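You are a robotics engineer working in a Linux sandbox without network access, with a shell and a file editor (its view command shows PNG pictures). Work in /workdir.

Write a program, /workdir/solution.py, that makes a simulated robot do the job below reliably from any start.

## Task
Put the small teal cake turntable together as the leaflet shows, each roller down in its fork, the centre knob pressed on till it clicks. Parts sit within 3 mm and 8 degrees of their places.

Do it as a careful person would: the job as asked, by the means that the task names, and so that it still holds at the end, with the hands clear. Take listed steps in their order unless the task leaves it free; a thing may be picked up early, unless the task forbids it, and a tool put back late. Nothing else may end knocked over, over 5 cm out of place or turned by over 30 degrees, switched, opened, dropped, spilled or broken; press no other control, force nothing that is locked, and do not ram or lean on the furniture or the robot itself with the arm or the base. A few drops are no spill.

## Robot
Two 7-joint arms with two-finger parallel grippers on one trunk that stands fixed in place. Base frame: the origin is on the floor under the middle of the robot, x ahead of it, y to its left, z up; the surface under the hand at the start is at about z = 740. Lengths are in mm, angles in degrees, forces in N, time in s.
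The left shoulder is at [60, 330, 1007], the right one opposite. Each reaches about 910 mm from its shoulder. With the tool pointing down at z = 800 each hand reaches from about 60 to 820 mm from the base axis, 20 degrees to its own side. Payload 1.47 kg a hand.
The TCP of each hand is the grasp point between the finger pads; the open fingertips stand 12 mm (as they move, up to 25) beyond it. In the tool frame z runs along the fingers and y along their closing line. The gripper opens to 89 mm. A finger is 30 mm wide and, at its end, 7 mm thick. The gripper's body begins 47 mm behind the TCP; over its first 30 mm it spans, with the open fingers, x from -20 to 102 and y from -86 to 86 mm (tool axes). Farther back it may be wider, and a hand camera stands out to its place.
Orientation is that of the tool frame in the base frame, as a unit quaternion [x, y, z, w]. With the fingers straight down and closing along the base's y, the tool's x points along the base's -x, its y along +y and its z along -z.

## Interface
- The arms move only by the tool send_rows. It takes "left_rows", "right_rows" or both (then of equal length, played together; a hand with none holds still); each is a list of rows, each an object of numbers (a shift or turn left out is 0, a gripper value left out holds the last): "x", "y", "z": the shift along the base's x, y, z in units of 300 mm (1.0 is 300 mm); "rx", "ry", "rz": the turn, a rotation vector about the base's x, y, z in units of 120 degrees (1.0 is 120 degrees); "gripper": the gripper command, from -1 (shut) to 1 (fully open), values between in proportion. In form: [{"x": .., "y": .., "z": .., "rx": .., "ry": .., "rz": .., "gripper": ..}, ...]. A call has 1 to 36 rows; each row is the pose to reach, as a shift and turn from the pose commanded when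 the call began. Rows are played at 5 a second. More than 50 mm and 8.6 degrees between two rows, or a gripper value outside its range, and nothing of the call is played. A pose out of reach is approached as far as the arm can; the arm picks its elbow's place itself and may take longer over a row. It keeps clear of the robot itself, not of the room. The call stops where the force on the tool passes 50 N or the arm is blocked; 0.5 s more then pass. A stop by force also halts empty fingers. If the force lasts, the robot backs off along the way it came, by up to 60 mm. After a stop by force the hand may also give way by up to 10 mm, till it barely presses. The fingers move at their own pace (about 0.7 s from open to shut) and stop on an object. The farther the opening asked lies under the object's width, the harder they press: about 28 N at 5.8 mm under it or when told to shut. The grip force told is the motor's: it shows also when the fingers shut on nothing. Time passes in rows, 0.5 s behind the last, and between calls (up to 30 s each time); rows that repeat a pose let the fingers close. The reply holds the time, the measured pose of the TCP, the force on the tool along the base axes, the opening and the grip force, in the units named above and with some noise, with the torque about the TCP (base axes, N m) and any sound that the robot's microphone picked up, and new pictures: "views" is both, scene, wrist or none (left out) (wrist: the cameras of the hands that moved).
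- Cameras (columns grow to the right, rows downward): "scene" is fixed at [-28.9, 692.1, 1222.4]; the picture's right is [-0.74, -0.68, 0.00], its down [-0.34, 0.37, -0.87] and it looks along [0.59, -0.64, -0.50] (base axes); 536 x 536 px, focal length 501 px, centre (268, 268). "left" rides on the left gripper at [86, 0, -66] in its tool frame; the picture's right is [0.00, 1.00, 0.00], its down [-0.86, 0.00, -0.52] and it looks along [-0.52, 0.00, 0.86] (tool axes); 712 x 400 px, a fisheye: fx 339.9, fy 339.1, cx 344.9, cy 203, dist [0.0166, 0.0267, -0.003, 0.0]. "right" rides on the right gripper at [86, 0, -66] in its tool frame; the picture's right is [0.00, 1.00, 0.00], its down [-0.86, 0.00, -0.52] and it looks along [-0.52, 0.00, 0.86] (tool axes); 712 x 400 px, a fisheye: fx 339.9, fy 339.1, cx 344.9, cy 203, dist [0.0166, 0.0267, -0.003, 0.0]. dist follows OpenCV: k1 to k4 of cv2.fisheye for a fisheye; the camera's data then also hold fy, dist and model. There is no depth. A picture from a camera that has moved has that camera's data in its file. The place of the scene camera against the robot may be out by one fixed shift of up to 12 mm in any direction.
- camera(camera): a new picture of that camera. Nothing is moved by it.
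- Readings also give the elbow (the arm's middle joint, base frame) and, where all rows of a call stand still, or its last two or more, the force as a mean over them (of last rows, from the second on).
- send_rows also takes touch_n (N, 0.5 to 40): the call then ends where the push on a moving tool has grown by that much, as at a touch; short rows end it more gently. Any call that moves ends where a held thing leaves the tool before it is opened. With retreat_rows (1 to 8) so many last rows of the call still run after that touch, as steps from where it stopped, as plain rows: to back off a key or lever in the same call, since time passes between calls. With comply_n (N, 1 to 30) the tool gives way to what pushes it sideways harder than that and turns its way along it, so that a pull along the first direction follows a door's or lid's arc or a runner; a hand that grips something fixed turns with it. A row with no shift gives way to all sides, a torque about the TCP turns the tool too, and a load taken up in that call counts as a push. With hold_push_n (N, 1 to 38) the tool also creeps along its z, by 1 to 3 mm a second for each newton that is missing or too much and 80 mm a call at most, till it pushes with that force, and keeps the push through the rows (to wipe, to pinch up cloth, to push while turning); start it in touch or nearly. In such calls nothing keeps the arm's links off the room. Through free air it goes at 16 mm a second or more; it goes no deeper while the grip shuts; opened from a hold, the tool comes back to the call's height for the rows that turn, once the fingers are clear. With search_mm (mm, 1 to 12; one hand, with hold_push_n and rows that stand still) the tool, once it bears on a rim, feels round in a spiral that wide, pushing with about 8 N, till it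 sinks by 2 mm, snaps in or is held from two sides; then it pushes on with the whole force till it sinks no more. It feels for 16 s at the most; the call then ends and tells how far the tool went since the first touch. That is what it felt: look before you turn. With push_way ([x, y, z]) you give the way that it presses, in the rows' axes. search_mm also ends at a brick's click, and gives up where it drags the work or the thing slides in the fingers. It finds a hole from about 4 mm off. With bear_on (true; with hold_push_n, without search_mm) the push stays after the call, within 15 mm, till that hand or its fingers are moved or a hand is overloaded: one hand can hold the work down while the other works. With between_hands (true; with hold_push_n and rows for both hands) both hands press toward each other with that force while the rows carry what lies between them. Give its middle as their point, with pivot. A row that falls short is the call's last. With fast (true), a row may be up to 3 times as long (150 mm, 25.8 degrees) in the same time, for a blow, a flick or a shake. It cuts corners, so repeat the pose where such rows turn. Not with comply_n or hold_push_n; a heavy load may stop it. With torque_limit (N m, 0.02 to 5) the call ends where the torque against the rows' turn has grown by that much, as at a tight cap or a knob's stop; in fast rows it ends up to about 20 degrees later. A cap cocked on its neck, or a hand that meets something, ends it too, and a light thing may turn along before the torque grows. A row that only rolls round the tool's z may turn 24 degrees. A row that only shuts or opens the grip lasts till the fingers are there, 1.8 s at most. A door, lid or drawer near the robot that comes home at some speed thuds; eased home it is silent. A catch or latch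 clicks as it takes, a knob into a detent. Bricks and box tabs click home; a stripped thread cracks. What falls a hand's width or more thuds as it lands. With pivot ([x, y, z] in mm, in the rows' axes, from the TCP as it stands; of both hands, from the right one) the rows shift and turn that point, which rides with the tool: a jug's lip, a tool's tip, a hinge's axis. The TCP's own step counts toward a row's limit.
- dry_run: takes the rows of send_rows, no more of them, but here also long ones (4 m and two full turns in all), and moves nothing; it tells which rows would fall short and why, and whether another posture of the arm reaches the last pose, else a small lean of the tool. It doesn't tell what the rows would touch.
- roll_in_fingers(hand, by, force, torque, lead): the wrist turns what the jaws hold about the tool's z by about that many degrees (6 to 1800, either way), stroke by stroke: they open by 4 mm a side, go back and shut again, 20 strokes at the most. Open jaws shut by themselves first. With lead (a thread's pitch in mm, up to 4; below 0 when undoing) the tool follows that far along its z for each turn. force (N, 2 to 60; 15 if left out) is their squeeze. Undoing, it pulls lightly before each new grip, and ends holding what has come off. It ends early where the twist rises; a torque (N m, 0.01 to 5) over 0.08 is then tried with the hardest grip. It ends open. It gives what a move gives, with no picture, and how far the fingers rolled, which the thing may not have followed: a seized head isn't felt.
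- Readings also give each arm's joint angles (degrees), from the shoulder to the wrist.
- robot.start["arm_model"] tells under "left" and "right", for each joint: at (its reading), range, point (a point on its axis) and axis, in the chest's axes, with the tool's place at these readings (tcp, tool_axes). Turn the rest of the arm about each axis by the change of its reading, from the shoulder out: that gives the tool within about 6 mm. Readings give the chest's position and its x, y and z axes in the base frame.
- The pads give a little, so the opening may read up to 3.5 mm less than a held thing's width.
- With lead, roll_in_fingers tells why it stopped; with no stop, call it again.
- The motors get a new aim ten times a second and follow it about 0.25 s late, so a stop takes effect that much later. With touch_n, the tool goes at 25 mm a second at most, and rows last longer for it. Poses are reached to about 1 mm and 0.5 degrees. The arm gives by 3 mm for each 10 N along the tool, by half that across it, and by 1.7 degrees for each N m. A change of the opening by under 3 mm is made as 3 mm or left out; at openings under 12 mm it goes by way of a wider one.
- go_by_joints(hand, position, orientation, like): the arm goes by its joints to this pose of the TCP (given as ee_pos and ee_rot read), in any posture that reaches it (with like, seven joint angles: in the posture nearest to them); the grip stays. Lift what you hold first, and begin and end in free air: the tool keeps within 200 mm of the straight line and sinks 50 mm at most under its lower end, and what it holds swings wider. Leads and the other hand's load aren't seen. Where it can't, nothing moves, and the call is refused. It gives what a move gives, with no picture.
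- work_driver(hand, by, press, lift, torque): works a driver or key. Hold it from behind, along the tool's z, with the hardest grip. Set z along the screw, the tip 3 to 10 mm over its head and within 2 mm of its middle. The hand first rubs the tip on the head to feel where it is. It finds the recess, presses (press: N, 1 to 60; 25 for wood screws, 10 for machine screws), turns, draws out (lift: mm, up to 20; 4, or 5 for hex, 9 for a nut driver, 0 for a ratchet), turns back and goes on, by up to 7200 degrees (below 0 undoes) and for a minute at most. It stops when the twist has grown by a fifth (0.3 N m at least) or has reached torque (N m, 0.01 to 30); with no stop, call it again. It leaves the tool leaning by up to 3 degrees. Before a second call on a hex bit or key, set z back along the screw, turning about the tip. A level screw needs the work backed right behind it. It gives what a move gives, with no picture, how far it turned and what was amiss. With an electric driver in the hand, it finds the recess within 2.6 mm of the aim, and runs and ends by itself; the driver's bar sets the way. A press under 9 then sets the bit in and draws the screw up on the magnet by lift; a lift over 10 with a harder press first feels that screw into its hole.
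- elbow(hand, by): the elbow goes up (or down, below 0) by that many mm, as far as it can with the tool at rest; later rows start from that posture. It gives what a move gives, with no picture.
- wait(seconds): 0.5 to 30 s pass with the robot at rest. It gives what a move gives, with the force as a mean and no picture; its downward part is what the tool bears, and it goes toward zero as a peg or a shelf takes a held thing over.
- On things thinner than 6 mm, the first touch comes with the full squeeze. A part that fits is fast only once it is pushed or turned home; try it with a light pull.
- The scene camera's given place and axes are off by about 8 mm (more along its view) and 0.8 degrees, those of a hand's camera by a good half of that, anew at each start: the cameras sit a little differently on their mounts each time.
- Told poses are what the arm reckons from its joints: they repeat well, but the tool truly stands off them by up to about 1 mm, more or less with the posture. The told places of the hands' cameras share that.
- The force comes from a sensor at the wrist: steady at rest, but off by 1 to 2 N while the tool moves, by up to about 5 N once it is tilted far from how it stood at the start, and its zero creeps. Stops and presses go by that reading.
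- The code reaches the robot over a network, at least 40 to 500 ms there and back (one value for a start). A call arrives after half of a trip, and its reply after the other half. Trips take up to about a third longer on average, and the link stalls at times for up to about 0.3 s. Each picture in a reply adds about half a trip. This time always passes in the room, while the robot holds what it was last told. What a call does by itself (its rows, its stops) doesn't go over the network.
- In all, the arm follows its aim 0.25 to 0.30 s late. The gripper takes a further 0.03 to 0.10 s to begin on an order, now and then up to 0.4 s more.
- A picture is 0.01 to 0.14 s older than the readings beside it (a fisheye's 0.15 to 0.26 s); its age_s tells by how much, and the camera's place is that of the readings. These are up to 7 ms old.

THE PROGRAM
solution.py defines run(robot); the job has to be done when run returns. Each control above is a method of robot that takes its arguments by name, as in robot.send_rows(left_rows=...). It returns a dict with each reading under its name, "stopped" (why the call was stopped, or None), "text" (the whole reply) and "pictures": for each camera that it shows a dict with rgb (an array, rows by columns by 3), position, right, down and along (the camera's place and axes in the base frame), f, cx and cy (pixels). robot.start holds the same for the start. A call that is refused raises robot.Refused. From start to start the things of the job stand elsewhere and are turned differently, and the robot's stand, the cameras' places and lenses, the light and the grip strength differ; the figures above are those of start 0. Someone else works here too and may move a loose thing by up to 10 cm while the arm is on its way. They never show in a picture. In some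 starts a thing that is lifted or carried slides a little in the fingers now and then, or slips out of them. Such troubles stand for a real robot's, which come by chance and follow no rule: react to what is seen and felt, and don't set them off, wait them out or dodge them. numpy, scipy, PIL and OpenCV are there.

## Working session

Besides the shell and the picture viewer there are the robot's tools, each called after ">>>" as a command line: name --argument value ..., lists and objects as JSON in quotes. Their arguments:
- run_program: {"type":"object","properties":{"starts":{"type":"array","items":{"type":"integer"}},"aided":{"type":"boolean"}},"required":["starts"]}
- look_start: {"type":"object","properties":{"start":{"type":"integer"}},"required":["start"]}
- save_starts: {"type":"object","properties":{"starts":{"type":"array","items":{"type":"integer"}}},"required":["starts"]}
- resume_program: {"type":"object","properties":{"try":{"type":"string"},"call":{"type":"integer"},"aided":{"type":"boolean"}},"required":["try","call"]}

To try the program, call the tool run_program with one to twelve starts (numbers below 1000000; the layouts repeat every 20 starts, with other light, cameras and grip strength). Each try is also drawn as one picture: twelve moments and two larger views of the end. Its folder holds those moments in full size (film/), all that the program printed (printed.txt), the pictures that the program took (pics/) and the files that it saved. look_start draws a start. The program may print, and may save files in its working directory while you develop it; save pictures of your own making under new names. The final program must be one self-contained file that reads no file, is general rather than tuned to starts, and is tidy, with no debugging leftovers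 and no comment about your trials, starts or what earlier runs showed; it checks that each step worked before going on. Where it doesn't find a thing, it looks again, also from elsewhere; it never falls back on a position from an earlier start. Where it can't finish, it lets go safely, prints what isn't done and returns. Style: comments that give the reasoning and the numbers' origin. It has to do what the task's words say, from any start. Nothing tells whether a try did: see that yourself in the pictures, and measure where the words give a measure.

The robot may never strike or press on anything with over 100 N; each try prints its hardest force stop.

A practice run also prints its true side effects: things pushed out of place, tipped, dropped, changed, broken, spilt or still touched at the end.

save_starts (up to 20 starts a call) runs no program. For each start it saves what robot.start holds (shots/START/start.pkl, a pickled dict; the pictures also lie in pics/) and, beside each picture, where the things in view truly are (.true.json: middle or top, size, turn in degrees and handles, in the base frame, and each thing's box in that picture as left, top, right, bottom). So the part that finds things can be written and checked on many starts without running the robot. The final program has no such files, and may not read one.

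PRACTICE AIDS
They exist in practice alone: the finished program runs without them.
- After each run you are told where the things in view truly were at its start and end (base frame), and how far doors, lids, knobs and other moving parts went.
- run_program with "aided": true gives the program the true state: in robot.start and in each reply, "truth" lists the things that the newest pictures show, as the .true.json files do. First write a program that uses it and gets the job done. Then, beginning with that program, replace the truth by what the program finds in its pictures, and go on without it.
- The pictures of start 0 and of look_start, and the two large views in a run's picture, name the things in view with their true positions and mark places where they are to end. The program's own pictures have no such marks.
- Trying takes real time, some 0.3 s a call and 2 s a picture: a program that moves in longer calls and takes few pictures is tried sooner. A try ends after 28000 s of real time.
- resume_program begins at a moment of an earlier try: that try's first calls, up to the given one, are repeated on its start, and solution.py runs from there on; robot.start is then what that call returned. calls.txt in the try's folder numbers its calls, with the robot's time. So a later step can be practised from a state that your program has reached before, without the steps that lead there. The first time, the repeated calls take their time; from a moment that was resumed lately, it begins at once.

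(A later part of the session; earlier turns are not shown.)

```bash
cd /workdir && cat dev/p2_vision.py
```

```text
# ---------------------------------------------------------------------------------- pictures

class View:
    """A hand camera's picture, with the geometry to go between pixels and the room."""

    def __init__(self, picture, hand):
        self.hand = hand
        self.rgb = picture['rgb'].astype(np.float32)
        u, _, vt = np.linalg.svd(np.column_stack([picture[k] for k in ('right', 'down', 'along')]))
        self.axes, self.place = u @ vt, np.array(picture['position'], float)
        self.focal = np.array([picture['f'], picture['fy']])
        self.centre = np.array([picture['cx'], picture['cy']])
        self.dist = picture['dist']
        self.colours = {}
        self.free = self._mask_fingers(hand)

    def project(self, points, mount=None):
        """Pixels of points. mount is the camera's shift and turn from its given place."""
        mount = self.hand.mount if mount is None else mount
        q = ((points - self.place) @ self.axes - mount[:3]) @ turn('xyz', mount[3:])
        off_axis = np.hypot(q[..., 0], q[..., 1]) + 1e-9
        angle = np.arctan2(off_axis, q[..., 2])
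        bent = angle * np.polyval([*self.dist[::-1], 1.0], angle ** 2)
        return q[..., :2] * (bent / off_axis)[..., None] * self.focal + self.centre

    def _mask_fingers(self, hand):
        """Where the picture shows the room: not the fingers and their links, not the lens' rim."""
        free = (self.rgb.max(axis=2) > 0).astype(np.uint8)
        free = cv2.erode(cv2.morphologyEx(free, cv2.MORPH_CLOSE, np.ones((15, 15))), np.ones((7, 7)))
        inner, tip = hand.opening / 2, tip_reach(hand.opening)
        for side in (-1, 1):
            pad = box((-16, 16), (side * (inner - 0.5), side * (inner + 9)), (tip - 45, tip + 1))
            link = box((-17, 19), (side * inner, side * (inner + 28)), (tip - 60, tip - 36))
            for piece in (pad, link):
                pixels = self.project(hand.pose(piece)).round().astype(np.int32)
                cv2.fillConvexPoly(free, cv2.convexHull(pixels), 0)
        return cv2.erode(free, np.ones((5, 5)), borderValue=0).astype(np.float32)

    def colour(self, name):
        """How much of a colour each pixel has. Mostly as ratios, so that the light drops out."""
        if name not in self.colours:
            r, g, b = cv2.split(cv2.GaussianBlur(self.rgb, (0, 0), 0.7) + 6)
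            self.colours[name] = {
                'teal': lambda: (g - r) / (g + r),
                # A pure ratio would spread the pink into the black of the forks.
                'pink': lambda: 3.3 * (r + b - 2 * g) / (r + b + 2 * g + 400),
                'wood': lambda: (r - b) / (r + b),
                'gold': lambda: self._yellower_than_wood((r + g) / 2, b),
                'dark': lambda: -0.3 * np.log(r + g + b),
                # Dark and colourless: a shadow is dark too, but keeps the colour of its ground.
                'black': lambda: self.colour('dark') - 1.5 * np.hypot(r - g, r - b) / (r + g + b + 30),
            }[name]()
        return self.colours[name]

    def _yellower_than_wood(self, yellow, blue):
        """Bronze lacks blue by the same amount on its bright top and its dark side."""
        wood = (self.colour('wood') > 0.12) & (yellow > np.percentile(yellow, 30))
        if not wood.any():
            return np.zeros_like(yellow)
        lack = np.median((blue / yellow)[wood]) * yellow - blue
        return np.maximum(1.5 * lack / np.median(yellow[wood]), -0.2)

    def shows(self, points):
        return sample(self.free, self.project(points)) > 0.99

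    def read(self, colour, points):
        return sample(self.colour(colour), self.project(points))

    def eye(self):
        return self.place + self.axes @ self.hand.mount[:3]


def sample(image, pixels):
    """The image between its pixels; 0 outside it."""
    return ndimage.map_coordinates(image, [pixels[..., 1], pixels[..., 0]], order=1)


# ------------------------------------------------------------------------------------ shapes

class Rings:
    """Flat circles, each (centre, radius, colour, side, half).

    side is 1 where the colour lies inside the circle, else -1. half is 1 or -1 where only the
    half near to or far from the camera shows as an edge, else 0.
    """

    def __init__(self, circles):
        self.circles = circles

    def outline(self, view, pose):
        """Points of the part, the picture's direction out of the colour there, and the colour."""
        edges = []
        for centre, radius, colour, side, half in self.circles:
            points = circle(radius, count=int(24 + radius)) + centre
            pixels = view.project(pose(points))
            along = np.roll(pixels, -1, axis=0) - np.roll(pixels, 1, axis=0)
            normals = along[:, ::-1] * (1, -1) / np.linalg.norm(along, axis=1)[:, None]
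            outward = np.sign(np.sum(normals * (pixels - pixels.mean(axis=0))))
            keep = half * (points - centre) @ (pose.inverse()(view.place) - centre) >= 0
            edges.append((points[keep], normals[keep] * outward * side, colour))
        return edges


class Solid:
    """A part of one colour made of convex pieces. Its outline below 'floor' may be hidden."""

    def __init__(self, colour, pieces, floor=-np.inf):
        self.colour, self.pieces, self.floor = colour, pieces, floor

    def outline(self, view, pose):
        covered = np.zeros(view.free.shape, np.uint8)
        points, normals = [], []
        for piece in self.pieces:
            pixels = view.project(pose(piece))
            order = cv2.convexHull(pixels.astype(np.float32), returnPoints=False)[:, 0]
            cv2.fillConvexPoly(covered, (pixels[order] * 16).round().astype(np.int32), 1, shift=4)
            loop = np.append(order, order[0])
            sides = np.diff(pixels[loop], axis=0)
            lengths = np.linalg.norm(sides, axis=1) + 1e-9
            ends = np.append(0, np.cumsum(lengths))
            at = np.arange(1.0, ends[-1], 2.5)          # a point every 2.5 pixels
            side = np.searchsorted(ends, at) - 1
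            points.append(np.column_stack([np.interp(at, ends, c) for c in piece[loop].T]))
            normals.append(sides[side][:, ::-1] * (1, -1) / lengths[side][:, None])
        points, normals = np.vstack(points), np.vstack(normals)
        pixels = view.project(pose(points))
        keep = points @ pose.axes[2] > self.floor
        for beyond in (2.0, 3.5):                       # only edges against the background
            keep &= sample(covered, pixels + beyond * normals) == 0
        return [(points[keep], normals[keep], self.colour)]


def turned_piece(*profile):
    return np.vstack([circle(radius, z) for radius, z in profile])


def cage_pieces():
    """The hub and five arms; each fork is two cheeks, two side bars and four posts."""
    arm = [box((17, 42), (-3.8, 3.8), (0, 5))]
    for side in (-1, 1):
        cheek = (FORK_R + side * 7, FORK_R + side * 10.8)
        arm.append(box(cheek, (-15, 15), (0, 7.2)))
        arm.append(box((44, 60), (side * 12, side * 15), (0, 4.5)))
        post = ((3, 7), (11, 7), (7.8, 16.8), (5, 16.8), (3, 12))
        arm += [np.array([[r, way * t, z] for r in cheek for t, z in post]) for way in (-1, 1)]
    pieces = [piece @ turn('z', 72 * k).T for k in range(5) for piece in arm]
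    return [piece - 9 * Z for piece in [turned_piece((18, 0), (18, 17.4)), *pieces]]


# The foot's origin is the middle of its track, the platter's the middle of its top, and that of
# the others their centre. The platter has two raised teal rings; through its finger holes the
# dark shows between the near top edge and the far bottom edge of its 8 mm plate.
FOOT = Rings([((0, 0, 0), 44.0, 'teal', 1, 0), ((0, 0, 0), 60.0, 'teal', -1, 0)])
PLATTER = Rings([((0, 0, 0.8), radius, 'teal', side, 0)
                 for radius, side in ((58.4, -1), (63.7, 1), (78.4, -1), (83.7, 1))]
                + [((0, at, z), 14.0, 'dark', 1, half)
                   for at in (-HOLE_AT, HOLE_AT) for z, half in ((0, 1), (-8, -1))])
BUSH = Solid('gold', [turned_piece((11, -9.5), (11, 7.8), (9.3, 9.5))])
KNOB = Solid('teal', [turned_piece((11, -7.5), (11, 5.5), (9, 7.5))])
CAGE = Solid('black', cage_pieces())
ROLLER = Solid('pink', [turned_piece((10, -6), (11, -5), (11, 5), (10, 6))],
               floor=-6.0)                              # the rest may be in a pocket or a fork


# ----------------------------------------------------------------------------------- fitting

EDGE_STEP = 0.05        # least change of a colour over two pixels that counts as an edge
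EDGE_NOISE = 1.5        # pixels; more than one edge's scatter, as neighbours share their errors
MOUNT_SPREAD = (5, 5, 5, 0.5, 0.5, 0.5)      # the error of a hand camera's given place and axes
SEEN = 0.45             # share of its outline that a part shows even beside and behind others


def find_edges(view, shape, pose, window, mount=None):
    """Look across the expected outline, window pixels either way, for the colour's steepest drop.

    Gives the part's points, the normals, the edges' pixels, and how many points were in sight.
    """
    steps = np.arange(-window - 1, window + 1.01, 0.25)
    middles = steps[4:-4]
    found, in_sight = [], 0
    for points, normals, colour in shape.outline(view, pose):
        pixels = view.project(pose(points), mount)
        across = pixels[:, None] + normals[:, None] * steps[:, None]
        free = sample(view.free, across).min(axis=1, initial=1) > 0.99
        profile = sample(view.colour(colour), across)
        drop = profile[:, :-8] - profile[:, 8:]
        peak, at = drop.max(axis=1), drop.argmax(axis=1)
        weight = np.clip(drop - 0.6 * peak[:, None], 0, None) * (abs(middles - middles[at, None]) < 2.1)
        offset = weight @ middles / (weight.sum(axis=1) + 1e-9)
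        good = free & (peak > EDGE_STEP) & (at > 0) & (at < len(middles) - 1)
        found.append((points[good], normals[good], (pixels + normals * offset[:, None])[good]))
        in_sight += free.sum()
    return *(np.vstack(column) for column in zip(*found)), in_sight


def fit(views, shape, pose, sideways, height, tilt=0, spin=0, windows=(8, 6, 4, 3), calibrate=False):
    """Move a shape onto its edges in the views; with calibrate, the camera's mount too.

    sideways, height, tilt and spin tell how far the pose may be off (0: it is known). Gives the
    pose and the share of the outline within 1.2 pixels of an edge, in the worst of the views.
    """
    hand = views[0].hand
    # The unknowns: the pose's shift and turn, the mount, and the pixels by which blur swells it.
    first = np.array([*np.zeros(6), *hand.mount, 0.0])
    spread = np.array([sideways, sideways, height, tilt, tilt, spin,
                       *np.multiply(MOUNT_SPREAD, calibrate), 0.3])
    free, now = np.flatnonzero(spread), first.copy()

    def pose_at(state):
        return (pose + state[:3]).turned('xyz', state[3:6])

    def misses(state):
        moved = pose_at(state)
        return [np.sum((view.project(moved(points), state[6:12]) - pixels) * normals, axis=1) + state[12]
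                for view, (points, normals, pixels, _) in zip(views, edges)]

    for window in windows:
        edges = [find_edges(view, shape, pose_at(now), window, now[6:12]) for view in views]
        miss = np.concatenate(misses(now))
        slopes = np.column_stack([(np.concatenate(misses(now + 0.01 * np.eye(13)[i])) - miss) / 0.01
                                  for i in free])
        prior, step = spread[free] ** -2, np.zeros(len(free))
        for scale in np.geomspace(window, window / 4, 8):      # stray edges count ever less
            weight = 1 / (1 + ((miss + slopes @ step) / scale) ** 2) / EDGE_NOISE ** 2
            step = -np.linalg.solve(slopes.T * weight @ slopes + np.diag(prior),
                                    slopes.T * weight @ miss + prior * (now - first)[free])
        now[free] += step
    share = min(np.sum(abs(miss) < 1.2) / max(in_sight, 20)
                for miss, (*_, in_sight) in zip(misses(now), edges))
    if calibrate:
        hand.mount = now[6:12]
    return pose_at(now), share


def best_of(fits):
    return max(fits, key=lambda result: result[1])


# ------------------------------------------------------------------------------------- parts

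MAP_STEP = 1.5          # mm per pixel of the pictures redrawn as seen from above
TURNING_HOLDS = ((20, -1), (-50, -6), (0, 0), (0, 7), (0, -7))     # to stand a fallen part up


class Part:
    """A kind of part. Unless a kind says otherwise it is small, round and stands upright.

    colour, contrast       what it stands out by, and about half of what a true one gives
    radius, below, above   its extent from its origin
    width, gap             what the fingers close on, and their tips' height above its underside
    seat                   its origin above the track when it is in place
    rim                    stopped higher than this above its seat, it has not found its way in
    push, thumb            the force that takes it home, and the opening for pressing on its top
    """

    tilt = 0                    # of its axis when it is in place
    spins = range(0, 360, 10)   # the turns about its axis at which the fingers fit it
    # The tool's lean, and the part's place across the fingers' width: leaning fingers reach
    # deep enough with their lower corner only, and beside another thing they have to stand aside.
    holds = ((0, 0), (0, 7), (0, -7), (10, 6), (18, 8), (25, 8), (-12, -7))
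    sure = SEEN                 # the share of its outline that tells it from other things
    pattern_turns = (0,)
    pattern_heights = (0,)      # above its place on the table; a plain spot is found at any

    def depth(self, pose, up=Z):
        """How far the part reaches down from its origin."""
        along = abs(pose.axis @ up)
        return self.below * along + self.radius * math.sqrt(max(0.0, 1 - along ** 2))

    def askew(self, pose):
        return abs(pose.tilt - self.tilt) > 12

    def posts(self, pose):
        """The part as upright cylinders that the hand has to miss: place, radius, top."""
        return [(pose.place, self.radius, pose.place[2] + self.depth(pose) + self.above - self.below)]

    def outline(self):
        """Points on its faces, too close together for the spindle to pass unnoticed."""
        radii = np.linspace(0, self.radius, 2 + int(self.radius / 20))
        return np.vstack([circle(r, z, 1 + int(r / 2)) for r in radii for z in (-self.below, self.above)])

    def grips(self, pose):
        """For each way to hold the part, the poses of the tool that take it so."""
        holds, gap = self.holds, self.gap
        if pose.tilt < 25:
            frames = [pose.turned('z', spin) for spin in self.spins]
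        else:       # the fingers close level, across the axis
            yaws = self.spins if pose.tilt > 155 else bearing(pose.axis) + np.array([0, 180])
            frames = [Pose(pose.place).turned('z', yaw) for yaw in yaws]
            if self.askew(pose):
                holds, gap = TURNING_HOLDS, 2.5
        depth = self.depth(pose, frames[0].axis) - gap
        return [[frame @ grip_pose(lean, offset, depth, self.width) for frame in frames]
                for lean, offset in holds]

    def pattern(self, radius, angle):
        """Where, seen from above, the part has its colour and where it has not."""
        return radius < 12, (radius > 20) & (radius < 26)

    def starts(self, views, pose):
        """Poses to fit from, each with how far its tilt may be off: upright, then lying."""
        return [(Pose(pose.place), 0.3)] + [(Pose(pose.place, turn('ZY', (yaw, 90))), 12)
                                            for yaw in range(0, 180, 30)]

    def candidates(self, view, z):
        """Rough poses, the clearest first, of what looks like this part with its origin at z."""
        along = view.axes[:, 2]
        middle = view.place + along * (z - view.place[2]) / along[2]
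        steps = np.arange(-200, 201) * MAP_STEP
        plane = middle + steps[:, None, None] * Y + steps[:, None] * X
        pixels = view.project(plane).astype(np.float32)
        seen = cv2.remap(view.free, pixels, None, cv2.INTER_NEAREST)
        colour = cv2.remap(view.colour(self.colour), pixels, None, cv2.INTER_LINEAR)
        # Less of the colour than the table has is no contrast, or a gap in the cage would be gold.
        colour = np.maximum(colour, np.median(colour[seen > 0])) * seen

        def mean_under(mask):
            kernel = mask.astype(np.float32) / mask.sum()
            total, cover = (cv2.filter2D(image, -1, kernel, borderType=cv2.BORDER_CONSTANT)
                            for image in (colour, seen))
            return np.where(cover > 0.55, total / np.maximum(cover, 0.55), np.nan)

        span = int(max(self.radius + 8, 27) / MAP_STEP)
        y, x = np.mgrid[-span:span + 1, -span:span + 1] * MAP_STEP
        scores = []
        for yaw in self.pattern_turns:
            inside, outside = self.pattern(np.hypot(x, y), np.degrees(np.arctan2(y, x)) - yaw)
            scores.append(np.nan_to_num(mean_under(inside) - mean_under(outside)))
        best, turns = np.max(scores, axis=0), np.take(self.pattern_turns, np.argmax(scores, axis=0))
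        peaks = np.argwhere((best > self.contrast) & (best == ndimage.maximum_filter(best, span)))
        peaks = sorted(map(tuple, peaks), key=lambda peak: -best[peak])[:12]
        return [Pose(plane[peak]).turned('z', turns[peak]) for peak in peaks]

    def fit(self, views, pose, sideways, height, tilt=0, **options):
        return fit(views, self.shape, pose, sideways, height, tilt, 10 * (self.radius > 50), **options)

    def match(self, views, pose):
        """The best fit of this part near a rough place, however it lies."""
        return best_of(self.fit(views, start, 5, 5, tilt) for start, tilt in self.starts(views, pose))

    def sight(self, views, table, possible):
        """Poses of this part, the surest first, where the rays of two views meet at a possible place."""
        found, tried = [], []
        for height in self.pattern_heights:
            rays = [(view, pose) for view in views
                    for pose in self.candidates(view, table + self.below + height)]
            for (view, pose), (other, other_pose) in itertools.combinations(rays, 2):
                if view is other or apart(pose.place, other_pose.place) > 60:
                    continue
                place, miss = crossing(view.eye(), pose.place, other.eye(), other_pose.place)
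                lowest = place + max(0, table + self.below - place[2]) * Z
                if miss < 7 and lowest[2] - place[2] < 20 and possible(lowest) and all(np.linalg.norm(place - p) > 12 for p in tried):
                    tried.append(place)
                    pose, share = self.match([view, other], Pose(place, pose.axes))
                    if (share > self.sure and possible(pose.place)
                            and all(apart(pose.place, p.place) > 12 for p, _ in found)):
                        found.append((pose, share))
            if found:
                break
        return [pose for pose, _ in sorted(found, key=lambda result: -result[1])]


def crossing(start, through, other_start, other_through):
    """Where two rays pass nearest to each other, and by how much they miss."""
    ways = np.column_stack([through - start, other_start - other_through])
    lengths = np.linalg.lstsq(ways, other_start - start, rcond=None)[0]
    one, other = start + lengths[0] * ways[:, 0], other_start - lengths[1] * ways[:, 1]
    return (one + other) / 2, np.linalg.norm(one - other)


class Foot(Part):
    name, shape, colour, contrast = 'foot', FOOT, 'teal', 0.12
    radius, below, above = 80.0, TRACK_H, 0.0

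    def posts(self, pose):
        return super().posts(pose) + [(pose.place, 6.0, pose.place[2] + SPINDLE_H)]

    def pattern(self, radius, angle):
        return (abs(radius - 33) < 7) | (abs(radius - 69) < 5), abs(radius - 52) < 5

    def starts(self, views, pose):
        return [(pose, 0)]


class Bush(Part):
    name, shape, colour, contrast, sure = 'bush', BUSH, 'gold', 0.05, 0.6
    radius, below, above, width, gap = 11.0, 9.5, 9.5, 22.0, 3.0
    seat, rim, push, thumb = 9.5, 36.0, 25.0, 14.0


class Cage(Part):
    """Taken by its hub, above the arms."""

    name, shape, colour, contrast = 'cage', CAGE, 'black', 0.2
    radius, below, above, width, gap = 65.0, 9.0, 9.0, 36.0, 7.0
    seat, rim, push, thumb = 9.0, 17.0, 30.0, 24.0
    pattern_turns, pattern_heights = range(0, 72, 6), (0, 25)

    def forks(self, pose):
        """The poses of the five rollers in it."""
        return [pose.turned('z', 72 * k) @ Pose((FORK_R, 0, 2), turn('y', 90)) for k in range(5)]

    def posts(self, pose):
        return [(pose.place, 18.0, pose.place[2] + 9)] + [(fork.place, 19.0, fork.place[2] + 11)
                                                          for fork in self.forks(pose)]

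    def pattern(self, radius, angle):
        angle = np.radians(wrap(angle, 72))
        out, across = radius * np.cos(angle), abs(radius * np.sin(angle))
        inside = (radius < 17) | ((out < 63) & (across < np.where(out < 41, 3.5, 14)))
        return inside, (radius > 24) & (radius < 70) & (across > np.where(out < 37, 9, 20))

    def starts(self, views, pose):
        return [(pose, 0.3), (pose, 10)]


class Roller(Part):
    """Taken by its tread, so high that the fingertips clear the holder and the fork's cheeks."""

    name, shape, colour, contrast = 'roller', ROLLER, 'pink', 0.1
    radius, below, above, width, gap = 11.0, 6.0, 6.0, 22.0, 5.5
    seat, rim, push, thumb = 11.0, 7.0, 5.0, 0.0
    tilt = 90

    def starts(self, views, pose):
        """On its tread, or tipped over onto the end of its axle, which then stands at 43 degrees."""
        return [(Pose(pose.place, turn('ZY', (yaw, tilt))), 12)
                for tilt, turns in ((90, 180), (43, 360)) for yaw in range(0, turns, 45)]


class Platter(Part):
    """The 30 mm fingers are wider than its finger holes, so they lean and dip one corner in."""

    name, shape, colour, contrast = 'platter', PLATTER, 'teal', 0.08
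    radius, below, above, width, gap = 95.0, 18.0, 1.0, 34.0, 13.5
    seat, rim, push, thumb = 30.7, 16.0, 10.0, 14.0
    spins, holds = (0, 180), ((-35, -13.7),)
    pattern_heights = (0, 14, 28, 42)

    def pattern(self, radius, angle):
        from_ring = np.minimum(abs(radius - 61), abs(radius - 81))
        return from_ring < 2, (from_ring > 5) & (from_ring < 10)

    def starts(self, views, pose):
        """The rings don't tell where the finger holes are, so go round and look for the dark."""
        ring = Pose(pose.place)(circle(HOLE_AT, -4, 180))
        dark = sum(view.read('dark', ring) * view.shows(ring) for view in views)
        seen = sum(view.shows(ring) for view in views)
        dark = (dark[:90] + dark[90:]) / np.maximum(seen[:90] + seen[90:], 1)
        holes = 2 * np.argmax(ndimage.gaussian_filter1d(np.where(dark, dark, dark.min()), 6, mode='wrap'))
        return [(Pose(pose.place).turned('z', holes - 90), 5)]


class Knob(Part):
    """Its snap takes up to about 35 N."""

    name, shape, colour, contrast, sure = 'knob', KNOB, 'teal', 0.15, 0.6
    radius, below, above, width, gap = 11.0, 7.5, 7.5, 22.0, 3.0
    seat, rim, push, thumb = 39.5, 14.0, 37.0, 0.0


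THE_FOOT, THE_BUSH, THE_CAGE, A_ROLLER, THE_PLATTER, THE_KNOB = (
    kind() for kind in (Foot, Bush, Cage, Roller, Platter, Knob))


def find_leaflet(views, foot):
    """The left end of the leaflet's lower edge, with y along that edge; None if it isn't seen.

    The edge is the longest straight line behind the foot with wood before it and paper behind.
    """
    xs, ys = np.arange(70, 320, 2.0), np.arange(-150, 400, 3.0)
    best, corner = 0.0, None
    for yaw in np.arange(-9, 9.1, 1.5):
        frame = Pose(foot.place - TRACK_H * Z).turned('z', yaw)
        before, behind = (frame(box(xs + side, ys, (0,))) for side in (-2.5, 2.5))
        votes = 0
        for view in views:
            # Wood and paper differ by about 0.2 in this colour; half of that decides.
            paler = np.clip(view.read('wood', before) - view.read('wood', behind), 0, 0.2)
            votes = votes + (paler - 0.1) * view.shows(before) * view.shows(behind)
        runs = np.cumsum(votes.reshape(len(xs), len(ys)), axis=1)
        if runs.max() > best:
            best, (i, j) = runs.max(), np.unravel_index(runs.argmax(), runs.shape)
            corner = frame @ Pose((xs[i], ys[j] + 1.5, 0))
    return corner if best > 3 else None
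```

```bash
cd /workdir && cat dev/p3_hand.py dev/footer.py
```

```text
# -------------------------------------------------------------------------------------- hands

class Unfinished(Exception):
    """The job can't go on."""


class Mishap(Exception):
    """This go at a step failed; the step may be tried again."""


OPEN = 89.0
GIVE = 0.3              # mm that the arm yields for each newton along the tool
STRETCH = 22            # rows to a call: at 8 degrees each they stay under half a turn
CAMERA_AT, CAMERA_LOOKS = np.array([86.0, 0.0, -66.0]), np.array([-0.517, 0.0, 0.856])


def wrist_yaw(tool):
    """Between -90 and 270, the span that the last joint covers without unwinding."""
    return wrap(tool.yaw - 90) + 90


def between(start, goal, step):
    """Poses of the tool on the straight way, at most step mm and 8 degrees apart."""
    yaw, last_yaw = wrist_yaw(start), wrist_yaw(goal)
    leaning, last_leaning = turn('z', -yaw) @ start.axes, turn('z', -last_yaw) @ goal.axes
    swing = Rotation.from_matrix(last_leaning @ leaning.T).as_rotvec(degrees=True)
    shift = goal.place - start.place
    count = math.ceil(max(np.linalg.norm(shift) / step, math.hypot(last_yaw - yaw, *swing) / 8, 1))
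    return [Pose(start.place + done * shift, turn('z', yaw + done * (last_yaw - yaw))
                 @ Rotation.from_rotvec(done * swing, degrees=True).as_matrix() @ leaning)
            for done in np.arange(1, count + 1) / count]


def hand_outline(opening):
    """Points on the outside of the gripper, in the tool frame."""
    inner, tip = opening / 2, tip_reach(opening)
    half = np.vstack([
        box((-15, -5, 5, 15), (inner, inner + 7), (tip,)),          # fingertip
        box((-15, 0, 15), (inner + 11,), (tip - 9, tip - 40)),      # finger
        box((-7, 7), (53 + 0.37 * opening,), (-48,)),               # knuckle
        box((-20, 28), (0, 26, 52), (-47,)),                        # body
        box((-37, 37), (0, 42), (-150, -200, -250)),                # wrist
        box((-55,), (15,), (-85, -118)),                            # the box on its back
        box((75, 107), (15,), (-66, -97))])                         # camera
    return np.vstack([half, half * (1, -1, 1)])


class Hand:
    """One arm with its gripper and camera."""

    def __init__(self, robot, side):
        self.robot, self.side = robot, side
        self.mount = np.zeros(6)
        self.take(robot.start)
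        self.aim = self.pose        # the pose that the rows of the next call start from

    def take(self, reply):
        self.reply = reply
        self.pose = Pose(reply[self.side + '_ee_pos'],
                         Rotation.from_quat(reply[self.side + '_ee_rot']).as_matrix())
        self.opening = reply[self.side + '_grip_width']
        self.force = np.array(reply[self.side + '_contact_force'], float)
        self.joints = reply[self.side + '_joint angles']

    def call(self, control, **arguments):
        """Gives why the call was stopped, or None."""
        try:
            self.take(control(**arguments))
        except self.robot.Refused as refusal:
            raise Mishap(f'a call was refused: {refusal}')
        return self.reply['stopped']

    def send(self, rows, **options):
        return self.call(self.robot.send_rows, **{self.side + '_rows': rows}, **options)

    def row(self, pose, opening):
        swing = Rotation.from_matrix(pose.axes @ self.aim.axes.T).as_rotvec(degrees=True)
        row = dict(zip(('x', 'y', 'z', 'rx', 'ry', 'rz'),
                       map(float, [*(pose.place - self.aim.place) / 300, *swing / 120])))
        return row if opening is None else {**row, 'gripper': opening / 44.5 - 1}

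    def go(self, *goals, opening=None, step=40.0, **options):
        """Go through the poses, step mm a row at the most. Gives why it was stopped, or None."""
        way = [self.aim]
        for goal in goals:
            way += between(way[-1], goal, step)
        for first in range(1, len(way), STRETCH):
            stretch = way[first:first + STRETCH]
            stopped = self.send([self.row(pose, opening) for pose in stretch], **options)
            miss = self.pose.place - stretch[-1].place
            if stopped or np.linalg.norm(miss) > 6:
                self.aim = self.pose
                return stopped or 'the arm fell short'
            # A call ends some 0.4 mm off, anew each time, so only part of a miss is worth chasing.
            both = Rotation.from_matrix([stretch[-1].axes, self.pose.axes])
            self.aim = Pose(stretch[-1].place + 0.4 * miss, both.mean([0.6, 0.4]).as_matrix())
        return None

    def move(self, *goals, **options):
        """A move that has to arrive."""
        stopped = self.go(*goals, **options)
        if stopped:
            raise Mishap(stopped)

    def unwind(self, goal, joints):
        self.call(self.robot.go_by_joints, hand=self.side, position=goal.place.tolist(),
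                  orientation=Rotation.from_matrix(goal.axes).as_quat().tolist(), like=joints)
        self.aim = self.pose

    def grip(self, opening):
        self.send([{'gripper': opening / 44.5 - 1}])

    def wait(self, seconds):
        self.call(self.robot.wait, seconds=seconds)

    def look(self):
        """A picture is up to 0.26 s older than its camera's place, so the arm rests first."""
        self.wait(0.5)
        return View(self.robot.camera(camera=self.side)['pictures'][self.side], self)

    def press(self, force):
        """Push straight down for 2.4 s, then take the load off. Gives the lowest height and the sounds."""
        rest = self.force[2]
        stopped = self.send([{}] * 12, hold_push_n=force, push_way=[0, 0, -1])
        lowest, text = self.pose.place[2], self.reply['text']
        # Fingers that opened under the arm's spring would shoot down past the part.
        for _ in range(4):
            self.aim = self.pose
            if self.force[2] - rest < 3:
                break
            self.go(self.pose + GIVE * (self.force[2] - rest) * Z, step=4)
        return lowest, text, stopped


# ---- development hooks
import pickle as _pickle, time as _time
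np.set_printoptions(precision=2, suppress=True, linewidth=200)
def show(p): return f'[{p.place[0]:.1f} {p.place[1]:.1f} {p.place[2]:.1f} tilt {p.tilt:.0f} to {bearing(p.axis):.0f} yaw {p.yaw:.0f}]'
_run, _look, _call = run, Hand.look, Hand.call
_views, _log = [], []
def _look2(self):
    v = _look(self)
    _views.append(dict(rgb=v.rgb.astype(np.uint8), position=v.place, right=v.axes[:, 0], down=v.axes[:, 1], along=v.axes[:, 2], f=v.focal[0], fy=v.focal[1],
                       cx=v.centre[0], cy=v.centre[1], dist=v.dist, tcp=self.pose.place, quat=Rotation.from_matrix(self.pose.axes).as_quat(), w=self.opening, mount=self.mount.copy(), time=self.reply['time']))
    _log.append(f'    view {len(_views) - 1}')
    return v
def _call2(self, control, **o):
    try: return _call(self, control, **o)
    finally:
        r = self.reply; rows = o.pop(self.side + '_rows', [])
        if o != {'seconds': 0.5}:
            extra = [l for l in r['text'].split('\n') if not l.startswith(('time', 'left_', 'right_', 'chest', 'left joints', 'right joints', 'stops so'))]
            lean = math.degrees(math.asin(-self.pose.axes[2, 0]))
            _log.append(f"{r['time']:.1f} {self.side[0]} n{len(rows)} {o or ''} at {self.pose.place} yaw {wrist_yaw(self.pose):.0f} lean {lean:.0f} f {self.force} w {self.opening} j {np.round(self.joints).astype(int).tolist()} {' | '.join(extra)}")
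_print = print
def print(*a):
    t = ' '.join(map(str, a))
    if not t.startswith(('  ', 'calibrated', 'bush', 'cage', 'roller', 'platter', 'knob')) or 'stuck' in t: _print(t[:170])
    _log.append('## ' + t)
Hand.look, Hand.call = _look2, _call2
def run(robot):
    t0 = _time.process_time()
    try: _run(robot)
    finally:
        _log.append(f'## cpu {_time.process_time() - t0:.0f}')
        _pickle.dump(_views, open('views.pkl', 'wb')); open('log.txt', 'w').write('\n'.join(_log) + '\n')
```

```bash
cd /workdir && sed -n 1,330p dev/p4_job.py
```

```text
# -------------------------------------------------------------------------------------- bench

SHOULDER = np.array([60.0, 330.0, 1007.0])      # the left one, whose arm does the work
FOREARM_END = np.array([0.0, 0.0, -247.0])      # the wrist's centre, in the tool frame
# The work's area, from the left end of the leaflet's lower edge: the table's front edge, the back
# wall, and to either side the line beyond which other things stand, with their height.
FRONT, WALL = -270.0, 121.0
LEFT, LEFT_H, RIGHT, RIGHT_H = 295.0, 130.0, -475.0, 65.0


class Bench:
    """What is known to stand on the table, and how much room that leaves the hand."""

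    def __init__(self, foot, leaflet):
        self.table = foot.place[2] - TRACK_H
        self.leaflet = leaflet.at_height(self.table)
        self.poses = {THE_FOOT: [foot], **{part: [] for part in STEPS}}     # as last seen

    @property
    def foot(self):
        return self.poses[THE_FOOT][0]

    def seat(self, part):
        return Pose(self.foot.place + part.seat * Z)

    def note(self, part, pose):
        others = [known for known in self.poses[part] if apart(known.place, pose.place) > 18]
        self.poses[part] = [pose] + (others if part is A_ROLLER else [])

    def forget(self, part, place):
        self.poses[part] = [known for known in self.poses[part] if apart(known.place, place) > 18]

    def posts(self, but=None):
        """The things as cylinders, without the one whose centre is at the place but."""
        return [post for part, poses in self.poses.items() for pose in poses
                if but is None or np.linalg.norm(pose.place - but) > 6
                for post in part.posts(pose) if but is None or apart(post[0], but) > 6]

    def possible(self, part, place):
        """Whether a part can be there: not in the leaflet's drawings, nor inside foot or platter."""
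        x, y, z = self.leaflet.inverse()(place)
        inside = part.radius < 50 and any(apart(place, pose.place) < large.radius and place[2] < pose.place[2]
                                          for large in (THE_FOOT, THE_PLATTER) for pose in self.poses[large])
        return (0 < z < 85 and FRONT - 50 < x < (WALL if y > 0 else 0)
                and RIGHT - 70 < y < LEFT + 70 and not inside)

    def room(self, points):
        """The least gap between the points and the tall things: leaflet, wall and the neighbours'."""
        x, y, z = self.leaflet.inverse()(points).T
        return min(np.maximum(0.9 * (LEAFLET_SLOPE * z - x), y).min(), WALL - x.max(),
                   np.maximum(LEFT - y, z - LEFT_H).min(), np.maximum(y - RIGHT, z - RIGHT_H).min())

    def clearance(self, points, posts):
        """The same for all things. Heights are surer than places, so a gap above counts fourfold."""
        gaps = [np.maximum(np.hypot(*(points - place).T[:2]) - radius, 4 * (points[:, 2] - top)).min()
                for place, radius, top in posts]
        return min(self.room(points), 4 * (points[:, 2].min() - self.table), *gaps)

    def lift_over(self, points, floor):
        """How much higher the points have to be, to pass floor above the table and 10 above things."""
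        lifts = [top + 10 - points[np.hypot(*(points - place).T[:2]) < radius + 20, 2].min(initial=np.inf)
                 for place, radius, top in self.posts()]
        return max(0.0, self.table + floor - points[:, 2].min(), *lifts)

    def rested(self, part, pose):
        """The pose made exact where the part stands level on the table or in the holder."""
        tilt = 90 * round(pose.tilt / 90)
        swing = np.cross(Z, pose.axis)
        swing *= (tilt - pose.tilt) / max(np.linalg.norm(swing), 1e-9)
        level = Pose(pose.place, Rotation.from_rotvec(swing, degrees=True).as_matrix() @ pose.axes)
        for ground in (0, POCKET_H) if part is A_ROLLER else (0,):
            z = self.table + ground + part.depth(level)
            if abs(pose.tilt - tilt) < 10 and abs(pose.place[2] - z) < 3:
                return level.at_height(z)
        return pose

    def free_spot(self, part, near):
        """The place on the open table, close to near, with most room for a part and the hand."""
        margin = max(part.radius, 50)
        spots = self.leaflet(box(np.arange(FRONT + margin + 10, -50 - margin, 15),
                                 np.arange(RIGHT + margin + 50, LEFT - margin - 10, 15), (0,)))
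        gaps = np.min([np.hypot(*(spots - place).T[:2]) - radius for place, radius, _ in self.posts()], axis=0)
        far = np.hypot(*(spots - near).T[:2])
        return spots[np.argmax(np.minimum(gaps - part.radius, 70) - far / 15)]


# ---------------------------------------------------------------------------------------- job

STEPS = (THE_BUSH, THE_CAGE, A_ROLLER, THE_PLATTER, THE_KNOB)
PARKED = Pose((330, -430, 1060), tool_axes(-30))        # the right hand, clear of the left arm
HOME = Pose((420, 400, 970), tool_axes(15, -10))        # the left hand, high above the table
HOME_JOINTS = [43, -18, -50, 126, -13, 76, -165]        # elbow out and up, the last joint unwound
LEANS = (-55, 25)       # beyond these the gripper's back or its camera comes down to the table
EMPTY_H = 80.0          # empty fingers travel this high, above the finished turntable's 68 mm
CARRY_H = 24.0          # a part is carried just above the loose ones, so it can't fall far
SEATED = 2.2            # a part this near to its seat is in place; the task allows 3
ROUNDS = 22             # ten do the job where nothing goes wrong


def aimed(place, distance, yaw, lean):
    """The tool's pose that has a place in the middle of the camera's picture."""
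    axes = tool_axes(yaw, lean)
    return Pose(place - axes @ (CAMERA_AT + distance * CAMERA_LOOKS), axes)


def upright_lean(part, held):
    """The tool's lean at which a held part stands as it has to. A roller may point either way."""
    lean = 180 + math.degrees(math.atan2(held.axis[0], held.axis[2])) - part.tilt
    return wrap(lean, 180 if part.tilt else 360)


def in_fork(roller, fork):
    """A roller has 1 mm of play in its fork; one that rests on the posts stands at least 8 higher."""
    return np.linalg.norm(roller.place - fork.place) < 4.5 and abs(roller.axis @ fork.axis) > 0.98


class Job:
    def __init__(self, robot):
        self.robot = robot
        self.hand = Hand(robot, 'left')
        self.bench = None
        self.part = self.held = None    # the part in the fingers, and its pose in the tool frame
        self.due = THE_BUSH             # the first step not yet seen done
        self.felt_home = None           # the part that the fingers last felt to be home
        self.mishaps = 0                # since the last progress

    # ---- moving

    def strain(self, tool, outline, posts):
        """How awkward a pose of the tool is. Up to 10 is easy, about 100 is out of the question."""
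        wrist = tool(FOREARM_END) - SHOULDER
        # The last joint has its stop near swing 0, and the elbow has to make up for less. After
        # a mishap another side is favoured, so that the same thing isn't tried again.
        swing = wrist_yaw(tool) - bearing(wrist)
        favoured = (60, 120, 20)[self.mishaps % 3]
        return (abs(swing - favoured) / 25 + max(0, 15 - swing, swing - 225) / 3
                + max(0, np.linalg.norm(wrist) - 665, 270 - np.hypot(*wrist[:2])) ** 2 / 15
                + max(0, -75 - wrist_yaw(tool), wrist_yaw(tool) - 250) * 10
                + max(0, 12 - self.bench.clearance(tool(outline), posts)) ** 2 / 2)

    def easiest(self, tools, opening, but):
        """The least strain among poses of the tool, and that pose. It is to touch the thing at but."""
        outline, posts = hand_outline(opening), self.bench.posts(but)
        return min(((self.strain(tool, outline, posts), tool) for tool in tools), key=lambda pair: pair[0])

    def outline(self, opening=0.0):
        """Points on the hand and on what it holds."""
        points = hand_outline(max(opening, self.hand.opening))
        return np.vstack([points, self.held(self.part.outline())]) if self.part else points

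    def rise(self):
        tool = self.hand.aim
        lift = self.bench.lift_over(tool(self.outline()), CARRY_H if self.part else EMPTY_H)
        if lift > 1:
            self.hand.move(tool + min(lift, 16) * Z, tool + lift * Z, step=16)

    def travel(self, goal, opening=None):
        """Go to a pose: up, across above the things, round the leaflet's edge if need be, and down."""
        bench, start, outline = self.bench, self.hand.aim, self.outline(opening or 0.0)

        def drawn_back(tool):
            return tool + bench.leaflet.axes[:, 0] * min(0, -110 - bench.leaflet.inverse()(tool.place)[0])

        def way_by(*corners):
            way = [start]
            for corner in (*corners, goal):
                way += between(way[-1], corner, 25)
            lifts = [bench.lift_over(tool(outline), CARRY_H if self.part else EMPTY_H) for tool in way]
            # The arm cuts corners, so each height holds from a row before to a row after.
            return [tool + lift * Z for tool, lift in zip(way, ndimage.maximum_filter1d(lifts, 3))]

        ways = [way_by(*map(drawn_back, ends)) for ends in ((), (start,), (goal,), (start, goal))]
        rooms = [min(15, *(bench.room(tool(outline)) for tool in way)) for way in ways]
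        way = next(way for way, room in zip(ways, rooms) if room > max(rooms) - 1)
        self.hand.move(*way, way[-1], goal, opening=opening, step=30)

    def unwind(self):
        """Work near the last joint's stop makes the elbow swing in; bring it back to its place."""
        if not -85 < self.hand.joints[2] < 20:
            self.travel(Pose((370, 300, HOME.place[2]), self.hand.pose.axes))
            self.hand.unwind(HOME, HOME_JOINTS)

    # ---- looking

    def survey(self):
        """Find the foot, calibrate the camera on it, then find the leaflet and the loose parts."""
        hand = self.hand
        Hand(self.robot, 'right').move(PARKED)
        hand.unwind(HOME, HOME_JOINTS)
        for x in (420, 360, 480):
            views = []
            for y in (420, 300, 170, 40, -90):
                hand.move(Pose((x, y, HOME.place[2]), HOME.axes), opening=OPEN)
                views.append(hand.look())
            feet = THE_FOOT.sight(views, TABLE_Z, lambda place: abs(place[2] - TABLE_Z - TRACK_H) < 25)
            if not feet:
                continue
            foot, close = feet[0].at_height(TABLE_Z + TRACK_H), []
            # Only views from several sides and slants tell the mount's shift from its turn.
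            for side in ((190, 0, -5), (190, 70, -28), (190, 140, -25), (210, 140, 0), (190, 70, 12)):
                hand.move(aimed(foot.place, *side))
                close.append(hand.look())
            foot, share = fit(views + close, FOOT, foot, 10, 1, windows=(16, 10, 5, 3), calibrate=True)
            leaflet = find_leaflet(views + close, foot)
            print('calibrated', hand.mount.round(2), show(foot), round(share, 2))
            if leaflet and all(THE_FOOT.fit([view], foot, 0.1, 0.1)[1] > SEEN for view in close):
                self.bench = Bench(foot, leaflet)
                self.notice(views)
                return
            hand.mount = np.zeros(6)
            hand.move(hand.aim.at_height(HOME.place[2]))
        raise Unfinished('the foot and the leaflet were not found')

    def look_at(self, place, distance):
        """Two pictures of a place from the easiest side, 50 degrees apart so that they tell heights."""
        outline, posts = hand_outline(OPEN), self.bench.posts()
        sides = [(lean / 4, [aimed(place, distance, yaw + more, lean) for more in (-25, 25)])
                 for yaw in range(-45, 200, 15) for lean in (0, 12, 24)]
        _, tools = min(sides, key=lambda side: side[0] + sum(self.strain(t, outline, posts) for t in side[1]))
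        views = []
        for tool in sorted(tools, key=lambda tool: abs(wrist_yaw(tool) - wrist_yaw(self.hand.aim))):
            self.travel(tool, OPEN)
            views.append(self.hand.look())
        return views

    def notice(self, views, wanted=None):
        """Note where the parts still to be fitted are. Gives the poses of the wanted one."""
        bench, found = self.bench, []
        for part in sorted({*STEPS[STEPS.index(self.due):], wanted} - {None}, key=lambda part: -part.radius):
            poses = part.sight(views, bench.table, lambda place: bench.possible(part, place))
            if part is not A_ROLLER:
                poses = poses[:1]
            elif self.due is A_ROLLER:
                poses = [pose for pose in poses if not any(in_fork(pose, fork) for fork in self.forks())]
            for pose in poses:
                bench.note(part, bench.rested(part, pose))
                if part is wanted:
                    found.append(bench.poses[part][0])
        return found

    def guesses(self, part):
        """Where a part may be: where it was last seen, then wherever a search of the table shows it."""
        bench = self.bench
        known = sorted((pose.place for pose in bench.poses[part]), key=lambda p: apart(p, bench.foot.place))
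        yield from known
        spots = bench.leaflet(np.vstack([box((-220, -80), (-440, -270, -100, 70, 230), (0,)), (40, 130, 0)]))
        for spot in sorted(spots, key=lambda spot: apart(spot, known[0] if known else bench.foot.place)):
            for pose in self.notice(self.look_at(spot, 270), part):
                yield pose.place

    def find(self, part):
        """The pose of a part, from two close views."""
        for place in self.guesses(part):
            for _ in range(3):
                poses = self.notice(self.look_at(place, 175 + 0.6 * part.radius), part)
                if not poses:
                    break
                pose = min(poses, key=lambda pose: apart(pose.place, place))
                if apart(pose.place, place) < 25:
                    print('  found', part.name, show(pose))
                    return pose
                if part is A_ROLLER:
                    self.bench.forget(part, place)
                place = pose.place
            if part is not THE_FOOT:
                self.bench.forget(part, place)
        raise Mishap(f'the {part.name} is nowhere to be seen')

    def forks(self):
        return THE_CAGE.forks(self.bench.poses[THE_CAGE][0].at_height(self.bench.seat(THE_CAGE).place[2]))

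    def on_spindle(self, part, views):
        """The pose of a part that is on its seat or has stuck on the way down to it; else None."""
        seat = self.bench.seat(part)
        starts = [seat + lift * Z for lift in np.arange(0, part.rim + 1, 4)]
        if part is THE_CAGE:
            starts = [start.turned('z', yaw) for start in starts for yaw in range(0, 72, 12)]
        if part is THE_PLATTER:
            starts = [part.starts(views, start)[0][0] for start in starts]
        start, _ = best_of(part.fit(views[:1], start, 0.3, 3, windows=(5,)) for start in starts)
        pose, share = part.fit(views, start, 0.5, 3, 0.3)
        print('  on spindle?', part.name, (pose.place - seat.place).round(1), round(pose.yaw), round(share, 2))
        if share < 0.4 or apart(pose.place, seat.place) > 3 or pose.place[2] < seat.place[2] - 3:
            return None
        self.bench.note(part, pose)
        return pose

    def is_high(self, part, pose):
        return part is not self.felt_home and pose.place[2] > self.bench.seat(part).place[2] + SEATED

    def empty_forks(self, views):
        empty = []
        for fork in self.forks():
            roller, share = A_ROLLER.fit(views, fork, 1, 3, 3)
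            print('  in fork?', (roller.place - fork.place).round(1), round(angle_between(roller.axis, fork.axis)), round(share, 2))
            if share > 0.35 and in_fork(roller, fork):
                self.bench.forget(A_ROLLER, fork.place)
            else:
                empty.append(fork)
        return empty

    def follow(self, views):
        """Follow the turntable by the foot's track, or the platter that hides it. False if it is gone."""
        bench = self.bench
        part = THE_PLATTER if self.due is THE_KNOB else THE_FOOT
        before = bench.poses[part][0]
        pose, share = part.fit(views, before, 4, 0.1)
        print('  follow', part.name, (pose.place - before.place).round(1), round(share, 2))
        if share < 0.3:     # cage, rollers and fingers may hide more than half of the track
            return False
        bench.note(part, pose)
        bench.note(THE_FOOT, Pose(pose.place).at_height(bench.table + TRACK_H))
        return True

    def next_step(self):
        """Look at the turntable. Gives the first part that is not in place, its seat, and its pose
        if it has stuck on its way down there; None when all is done."""
        bench = self.bench
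        views = self.look_at(bench.foot.place + 15 * Z, 220)
        if self.due is THE_PLATTER:
            pose = self.on_spindle(THE_PLATTER, views)
            if pose and self.is_high(THE_PLATTER, pose):
                return THE_PLATTER, None, pose
            if not pose and any(apart(p.place, bench.foot.place) < 170 for p in bench.poses[THE_PLATTER]):
                return THE_PLATTER, None, None      # it has fallen on the turntable and has to go aside
            self.due = THE_KNOB if pose else A_ROLLER
        if not self.follow(views):
            top = self.find(THE_PLATTER if self.due is THE_KNOB else THE_FOOT)
```

```bash
cd /workdir && sed -n 331,800p dev/p4_job.py
```

```text
            bench.note(THE_FOOT, Pose(top.place).at_height(bench.table + TRACK_H))
            raise Mishap('the turntable has been moved')
        # Cage and rollers are checked anew for as long as they can be seen.
        for part in STEPS[STEPS.index(THE_CAGE if self.due is A_ROLLER else self.due):]:
            self.due = part
            if part is A_ROLLER:
                for fork in self.empty_forks(views):
                    return part, fork, None
            else:
                pose = None if part is THE_PLATTER else self.on_spindle(part, views)
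                if not pose or self.is_high(part, pose):
                    return part, None if pose else bench.seat(part), pose
        return None

    # ---- handling

    def placing(self, part, held, seat):
        """The strain and the tool's pose for putting a held part on a seat."""
        lean = np.clip(upright_lean(part, held), *LEANS)
        yaws = bearing(seat.axis) + np.array([0, 180]) if seat.tilt > 45 else range(-70, 250, 10)
        tools = [Pose(seat.place - axes @ held.place, axes) for axes in (tool_axes(yaw, lean) for yaw in yaws)]
        return self.easiest(tools, part.width + 10, seat.place)

    def choose_grip(self, part, pose, seat):
        """The part's pose in the tool frame for the grip that is easiest here and at its seat."""
        options = []
        for tools in part.grips(pose):
            for group in [tools] if len(tools) > 2 else [[tool] for tool in tools]:
                strain, tool = self.easiest(group, part.width + 10, pose.place)
                held = tool.inverse() @ pose
                lean = upright_lean(part, held)
                if part.askew(pose) or seat is None:
                    # Let go within 20 degrees of upright, a part settles on its end.
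                    strain += max(0, abs(lean - np.clip(lean, *LEANS)) - 20)
                else:
                    strain += self.placing(part, held, seat)[0] + abs(lean) / 4 + abs(held.place[0]) / 2
                options.append((strain, held))
        strain, held = min(options, key=lambda option: option[0])
        print('  grip', round(strain), 'yaw', round(wrist_yaw(pose @ held.inverse())), 'lean', round(upright_lean(part, held)), held.place.round(1))
        return held

    def pick(self, part, pose, seat):
        hand = self.hand
        held = self.choose_grip(part, pose, seat)
        self.travel(pose @ held.inverse() + 28 * Z, part.width + 10)
        # A last look from the hand's own place cancels the arm's errors, and shows a late move.
        seen, share = part.fit([hand.look()], pose, 2, 0.1)
        print('  last look', (seen.place - pose.place).round(1), round(share, 2))
        if share < SEEN or apart(seen.place, pose.place) > 4:
            raise Mishap(f'the {part.name} is no longer there')
        tool = seen @ held.inverse()
        hand.move(tool + 22 * Z)
        if hand.go(tool, step=4, touch_n=6) and hand.pose.place[2] > tool.place[2] + 2:
            raise Mishap(f'the fingers met something beside the {part.name}')
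        hand.grip(part.width - 7)       # the full squeeze begins 5.8 mm under the width
        print('  gripped', hand.opening, (hand.pose.place - tool.place).round(1))
        if not part.width - 4 < hand.opening < part.width + 2:
            raise Mishap(f'the fingers closed to {hand.opening} mm, not on the {part.name}')
        # Closing has drawn the part to the fingers' middle.
        self.part, self.held = part, Pose((hand.pose.inverse()(seen.place)) * (1, 0, 1), held.axes)
        self.bench.forget(part, pose.place)
        self.felt_home = None if part is self.felt_home else self.felt_home
        self.rise()

    def holds(self):
        """Fingers that have lost a part go on closing."""
        return self.hand.opening > self.part.width - 4.5

    def check_grip(self):
        if not self.holds():
            raise Mishap(f'the {self.part.name} has slipped out')

    def release(self):
        """Open the fingers, note where that leaves the part, and rise."""
        part, pose = self.part, self.hand.pose @ self.held
        self.hand.grip(part.width + (8 if part is A_ROLLER else 10))
        self.part = self.held = None
        self.bench.note(part, pose)
        self.rise()

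    def set_aside(self):
        """Put the held part down on the open table, as upright as the wrist can turn it."""
        part, hand = self.part, self.hand
        self.rise()
        spot = self.bench.free_spot(part, hand.pose.place)
        _, tool = self.placing(part, self.held, Pose(spot + 20 * Z))
        tool += (self.bench.table - tool(self.outline())[:, 2].min()) * Z
        self.travel(tool + 12 * Z)
        hand.go(tool + -2 * Z, step=3, touch_n=4)
        self.check_grip()
        self.release()

    def has_slid(self, view):
        """Whether the held part clearly shows elsewhere in the fingers than where it was gripped."""
        gripped = self.hand.pose @ self.held
        _, share = self.part.fit([view], gripped, 0.5, 0.5, 1, windows=(3, 3))
        pose, better = self.part.fit([view], gripped, 2, 2, 8, windows=(14, 8, 4, 3))
        print('  hold', (self.hand.pose.inverse()(pose.place) - self.held.place).round(1), round(angle_between(pose.axis, gripped.axis), 1), round(share, 2), round(better, 2))
        return better > share + 0.3 and (np.linalg.norm(pose.place - gripped.place) > 1.5
                                         or angle_between(pose.axis, gripped.axis) > 4)

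    def insert(self, seat):
        """Bring the held part above its seat, look, feel the way down and push it home."""
        part, hand, bench = self.part, self.hand, self.bench
        _, tool = self.placing(part, self.held, seat)
        hover = (SPINDLE_H + 10 + part.below - part.seat) * Z
        for _ in range(2):
            self.travel(tool + hover)
            view, before = hand.look(), bench.foot.place
            if self.has_slid(view):
                raise Mishap(f'the {part.name} has slid in the fingers')
            if part is not THE_PLATTER and not self.follow([view]):     # the platter hides the foot
                raise Mishap('the turntable is no longer there')
            tool += bench.foot.place - before
            # A roller is let go 3 mm early, where the fingertips still clear the fork's cheeks.
            hand.go(tool + hover, tool + (3 if part is A_ROLLER else -1.5) * Z, step=2.5, touch_n=6)
            self.check_grip()
            lift = hand.pose.place[2] - tool.place[2]
            print('  lowered', (hand.pose.place - tool.place).round(1), hand.force)
            if lift < part.rim:
                break
        else:
            raise Mishap(f'the {part.name} does not go in')
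        if part is THE_KNOB or (part is not A_ROLLER and lift > 1):
            lowest, text, _ = hand.press(part.push)
            print('  pressed', round(lowest - tool.place[2], 1), (hand.pose.place - tool.place).round(1), 'snap' in text)
        if part is THE_PLATTER and hand.pose.place[2] > tool.place[2] + 6:
            raise Mishap('the platter does not go down')        # let go there, it might slide off
        self.release()

    def press_home(self, part, pose):
        """Press with the fingertips on a part that has stuck on its way down, and feel if it is home."""
        hand, reach = self.hand, part.above + tip_reach(part.thumb)
        tools = [Pose(pose.place + reach * Z, tool_axes(yaw)) for yaw in range(-70, 250, 10)]
        _, tool = self.easiest(tools, part.thumb, pose.place)
        self.travel(tool + 25 * Z, part.thumb)
        hand.go(tool + -4 * Z, step=2, touch_n=4)
        hand.press(part.push)
        lift = hand.pose.place[2] - reach - self.bench.seat(part).place[2]
        print('  thumb', round(lift, 1))
        self.rise()
        if lift > 1.5:
            raise Mishap(f'the {part.name} stays {lift:.0f} mm high')
        self.felt_home = part

    def free_hand(self):
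        """After whatever happened, have the fingers empty, clear of the things and well turned."""
        if self.part and self.holds():
            self.set_aside()
        elif self.part:
            self.hand.wait(2)       # what has slipped out comes to rest
            pose = self.hand.pose @ self.held
            self.bench.note(self.part, pose.at_height(self.bench.table + self.part.below))
            self.part = self.held = None
        self.rise()
        self.unwind()

    def assemble(self):
        for _ in range(ROUNDS):
            try:
                self.free_hand()
                step = self.next_step()
                if step is None:
                    return
                part, seat, stuck = step
                print(part.name, 'stuck' if stuck else '', round(self.hand.reply['time']))
                if stuck and self.mishaps < 2:      # else it is taken off again
                    self.press_home(part, stuck)
                    continue
                pose = self.find(part)
                self.pick(part, pose, seat)
                if seat and not part.askew(pose):
                    self.insert(seat)
                    self.mishaps = 0
            except Mishap as mishap:
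                print(f'Trying again, as {mishap}.')
                self.mishaps += 1
        raise Unfinished('it has been tried often enough')

    def withdraw(self):
        """Leave the hand empty and high above the table."""
        for _ in range(3):
            try:
                self.free_hand()
                return self.travel(HOME, OPEN)
            except Mishap as mishap:
                print(f'Withdrawing again, as {mishap}.')


def run(robot):
    job = Job(robot)
    try:
        job.survey()
        job.assemble()
        print('The turntable is together.')
    except (Unfinished, Mishap) as reason:
        print('Not fitted:', ', '.join(part.name for part in STEPS[STEPS.index(job.due):]) + f' ({reason}).')
    if job.bench:
        job.withdraw()
```

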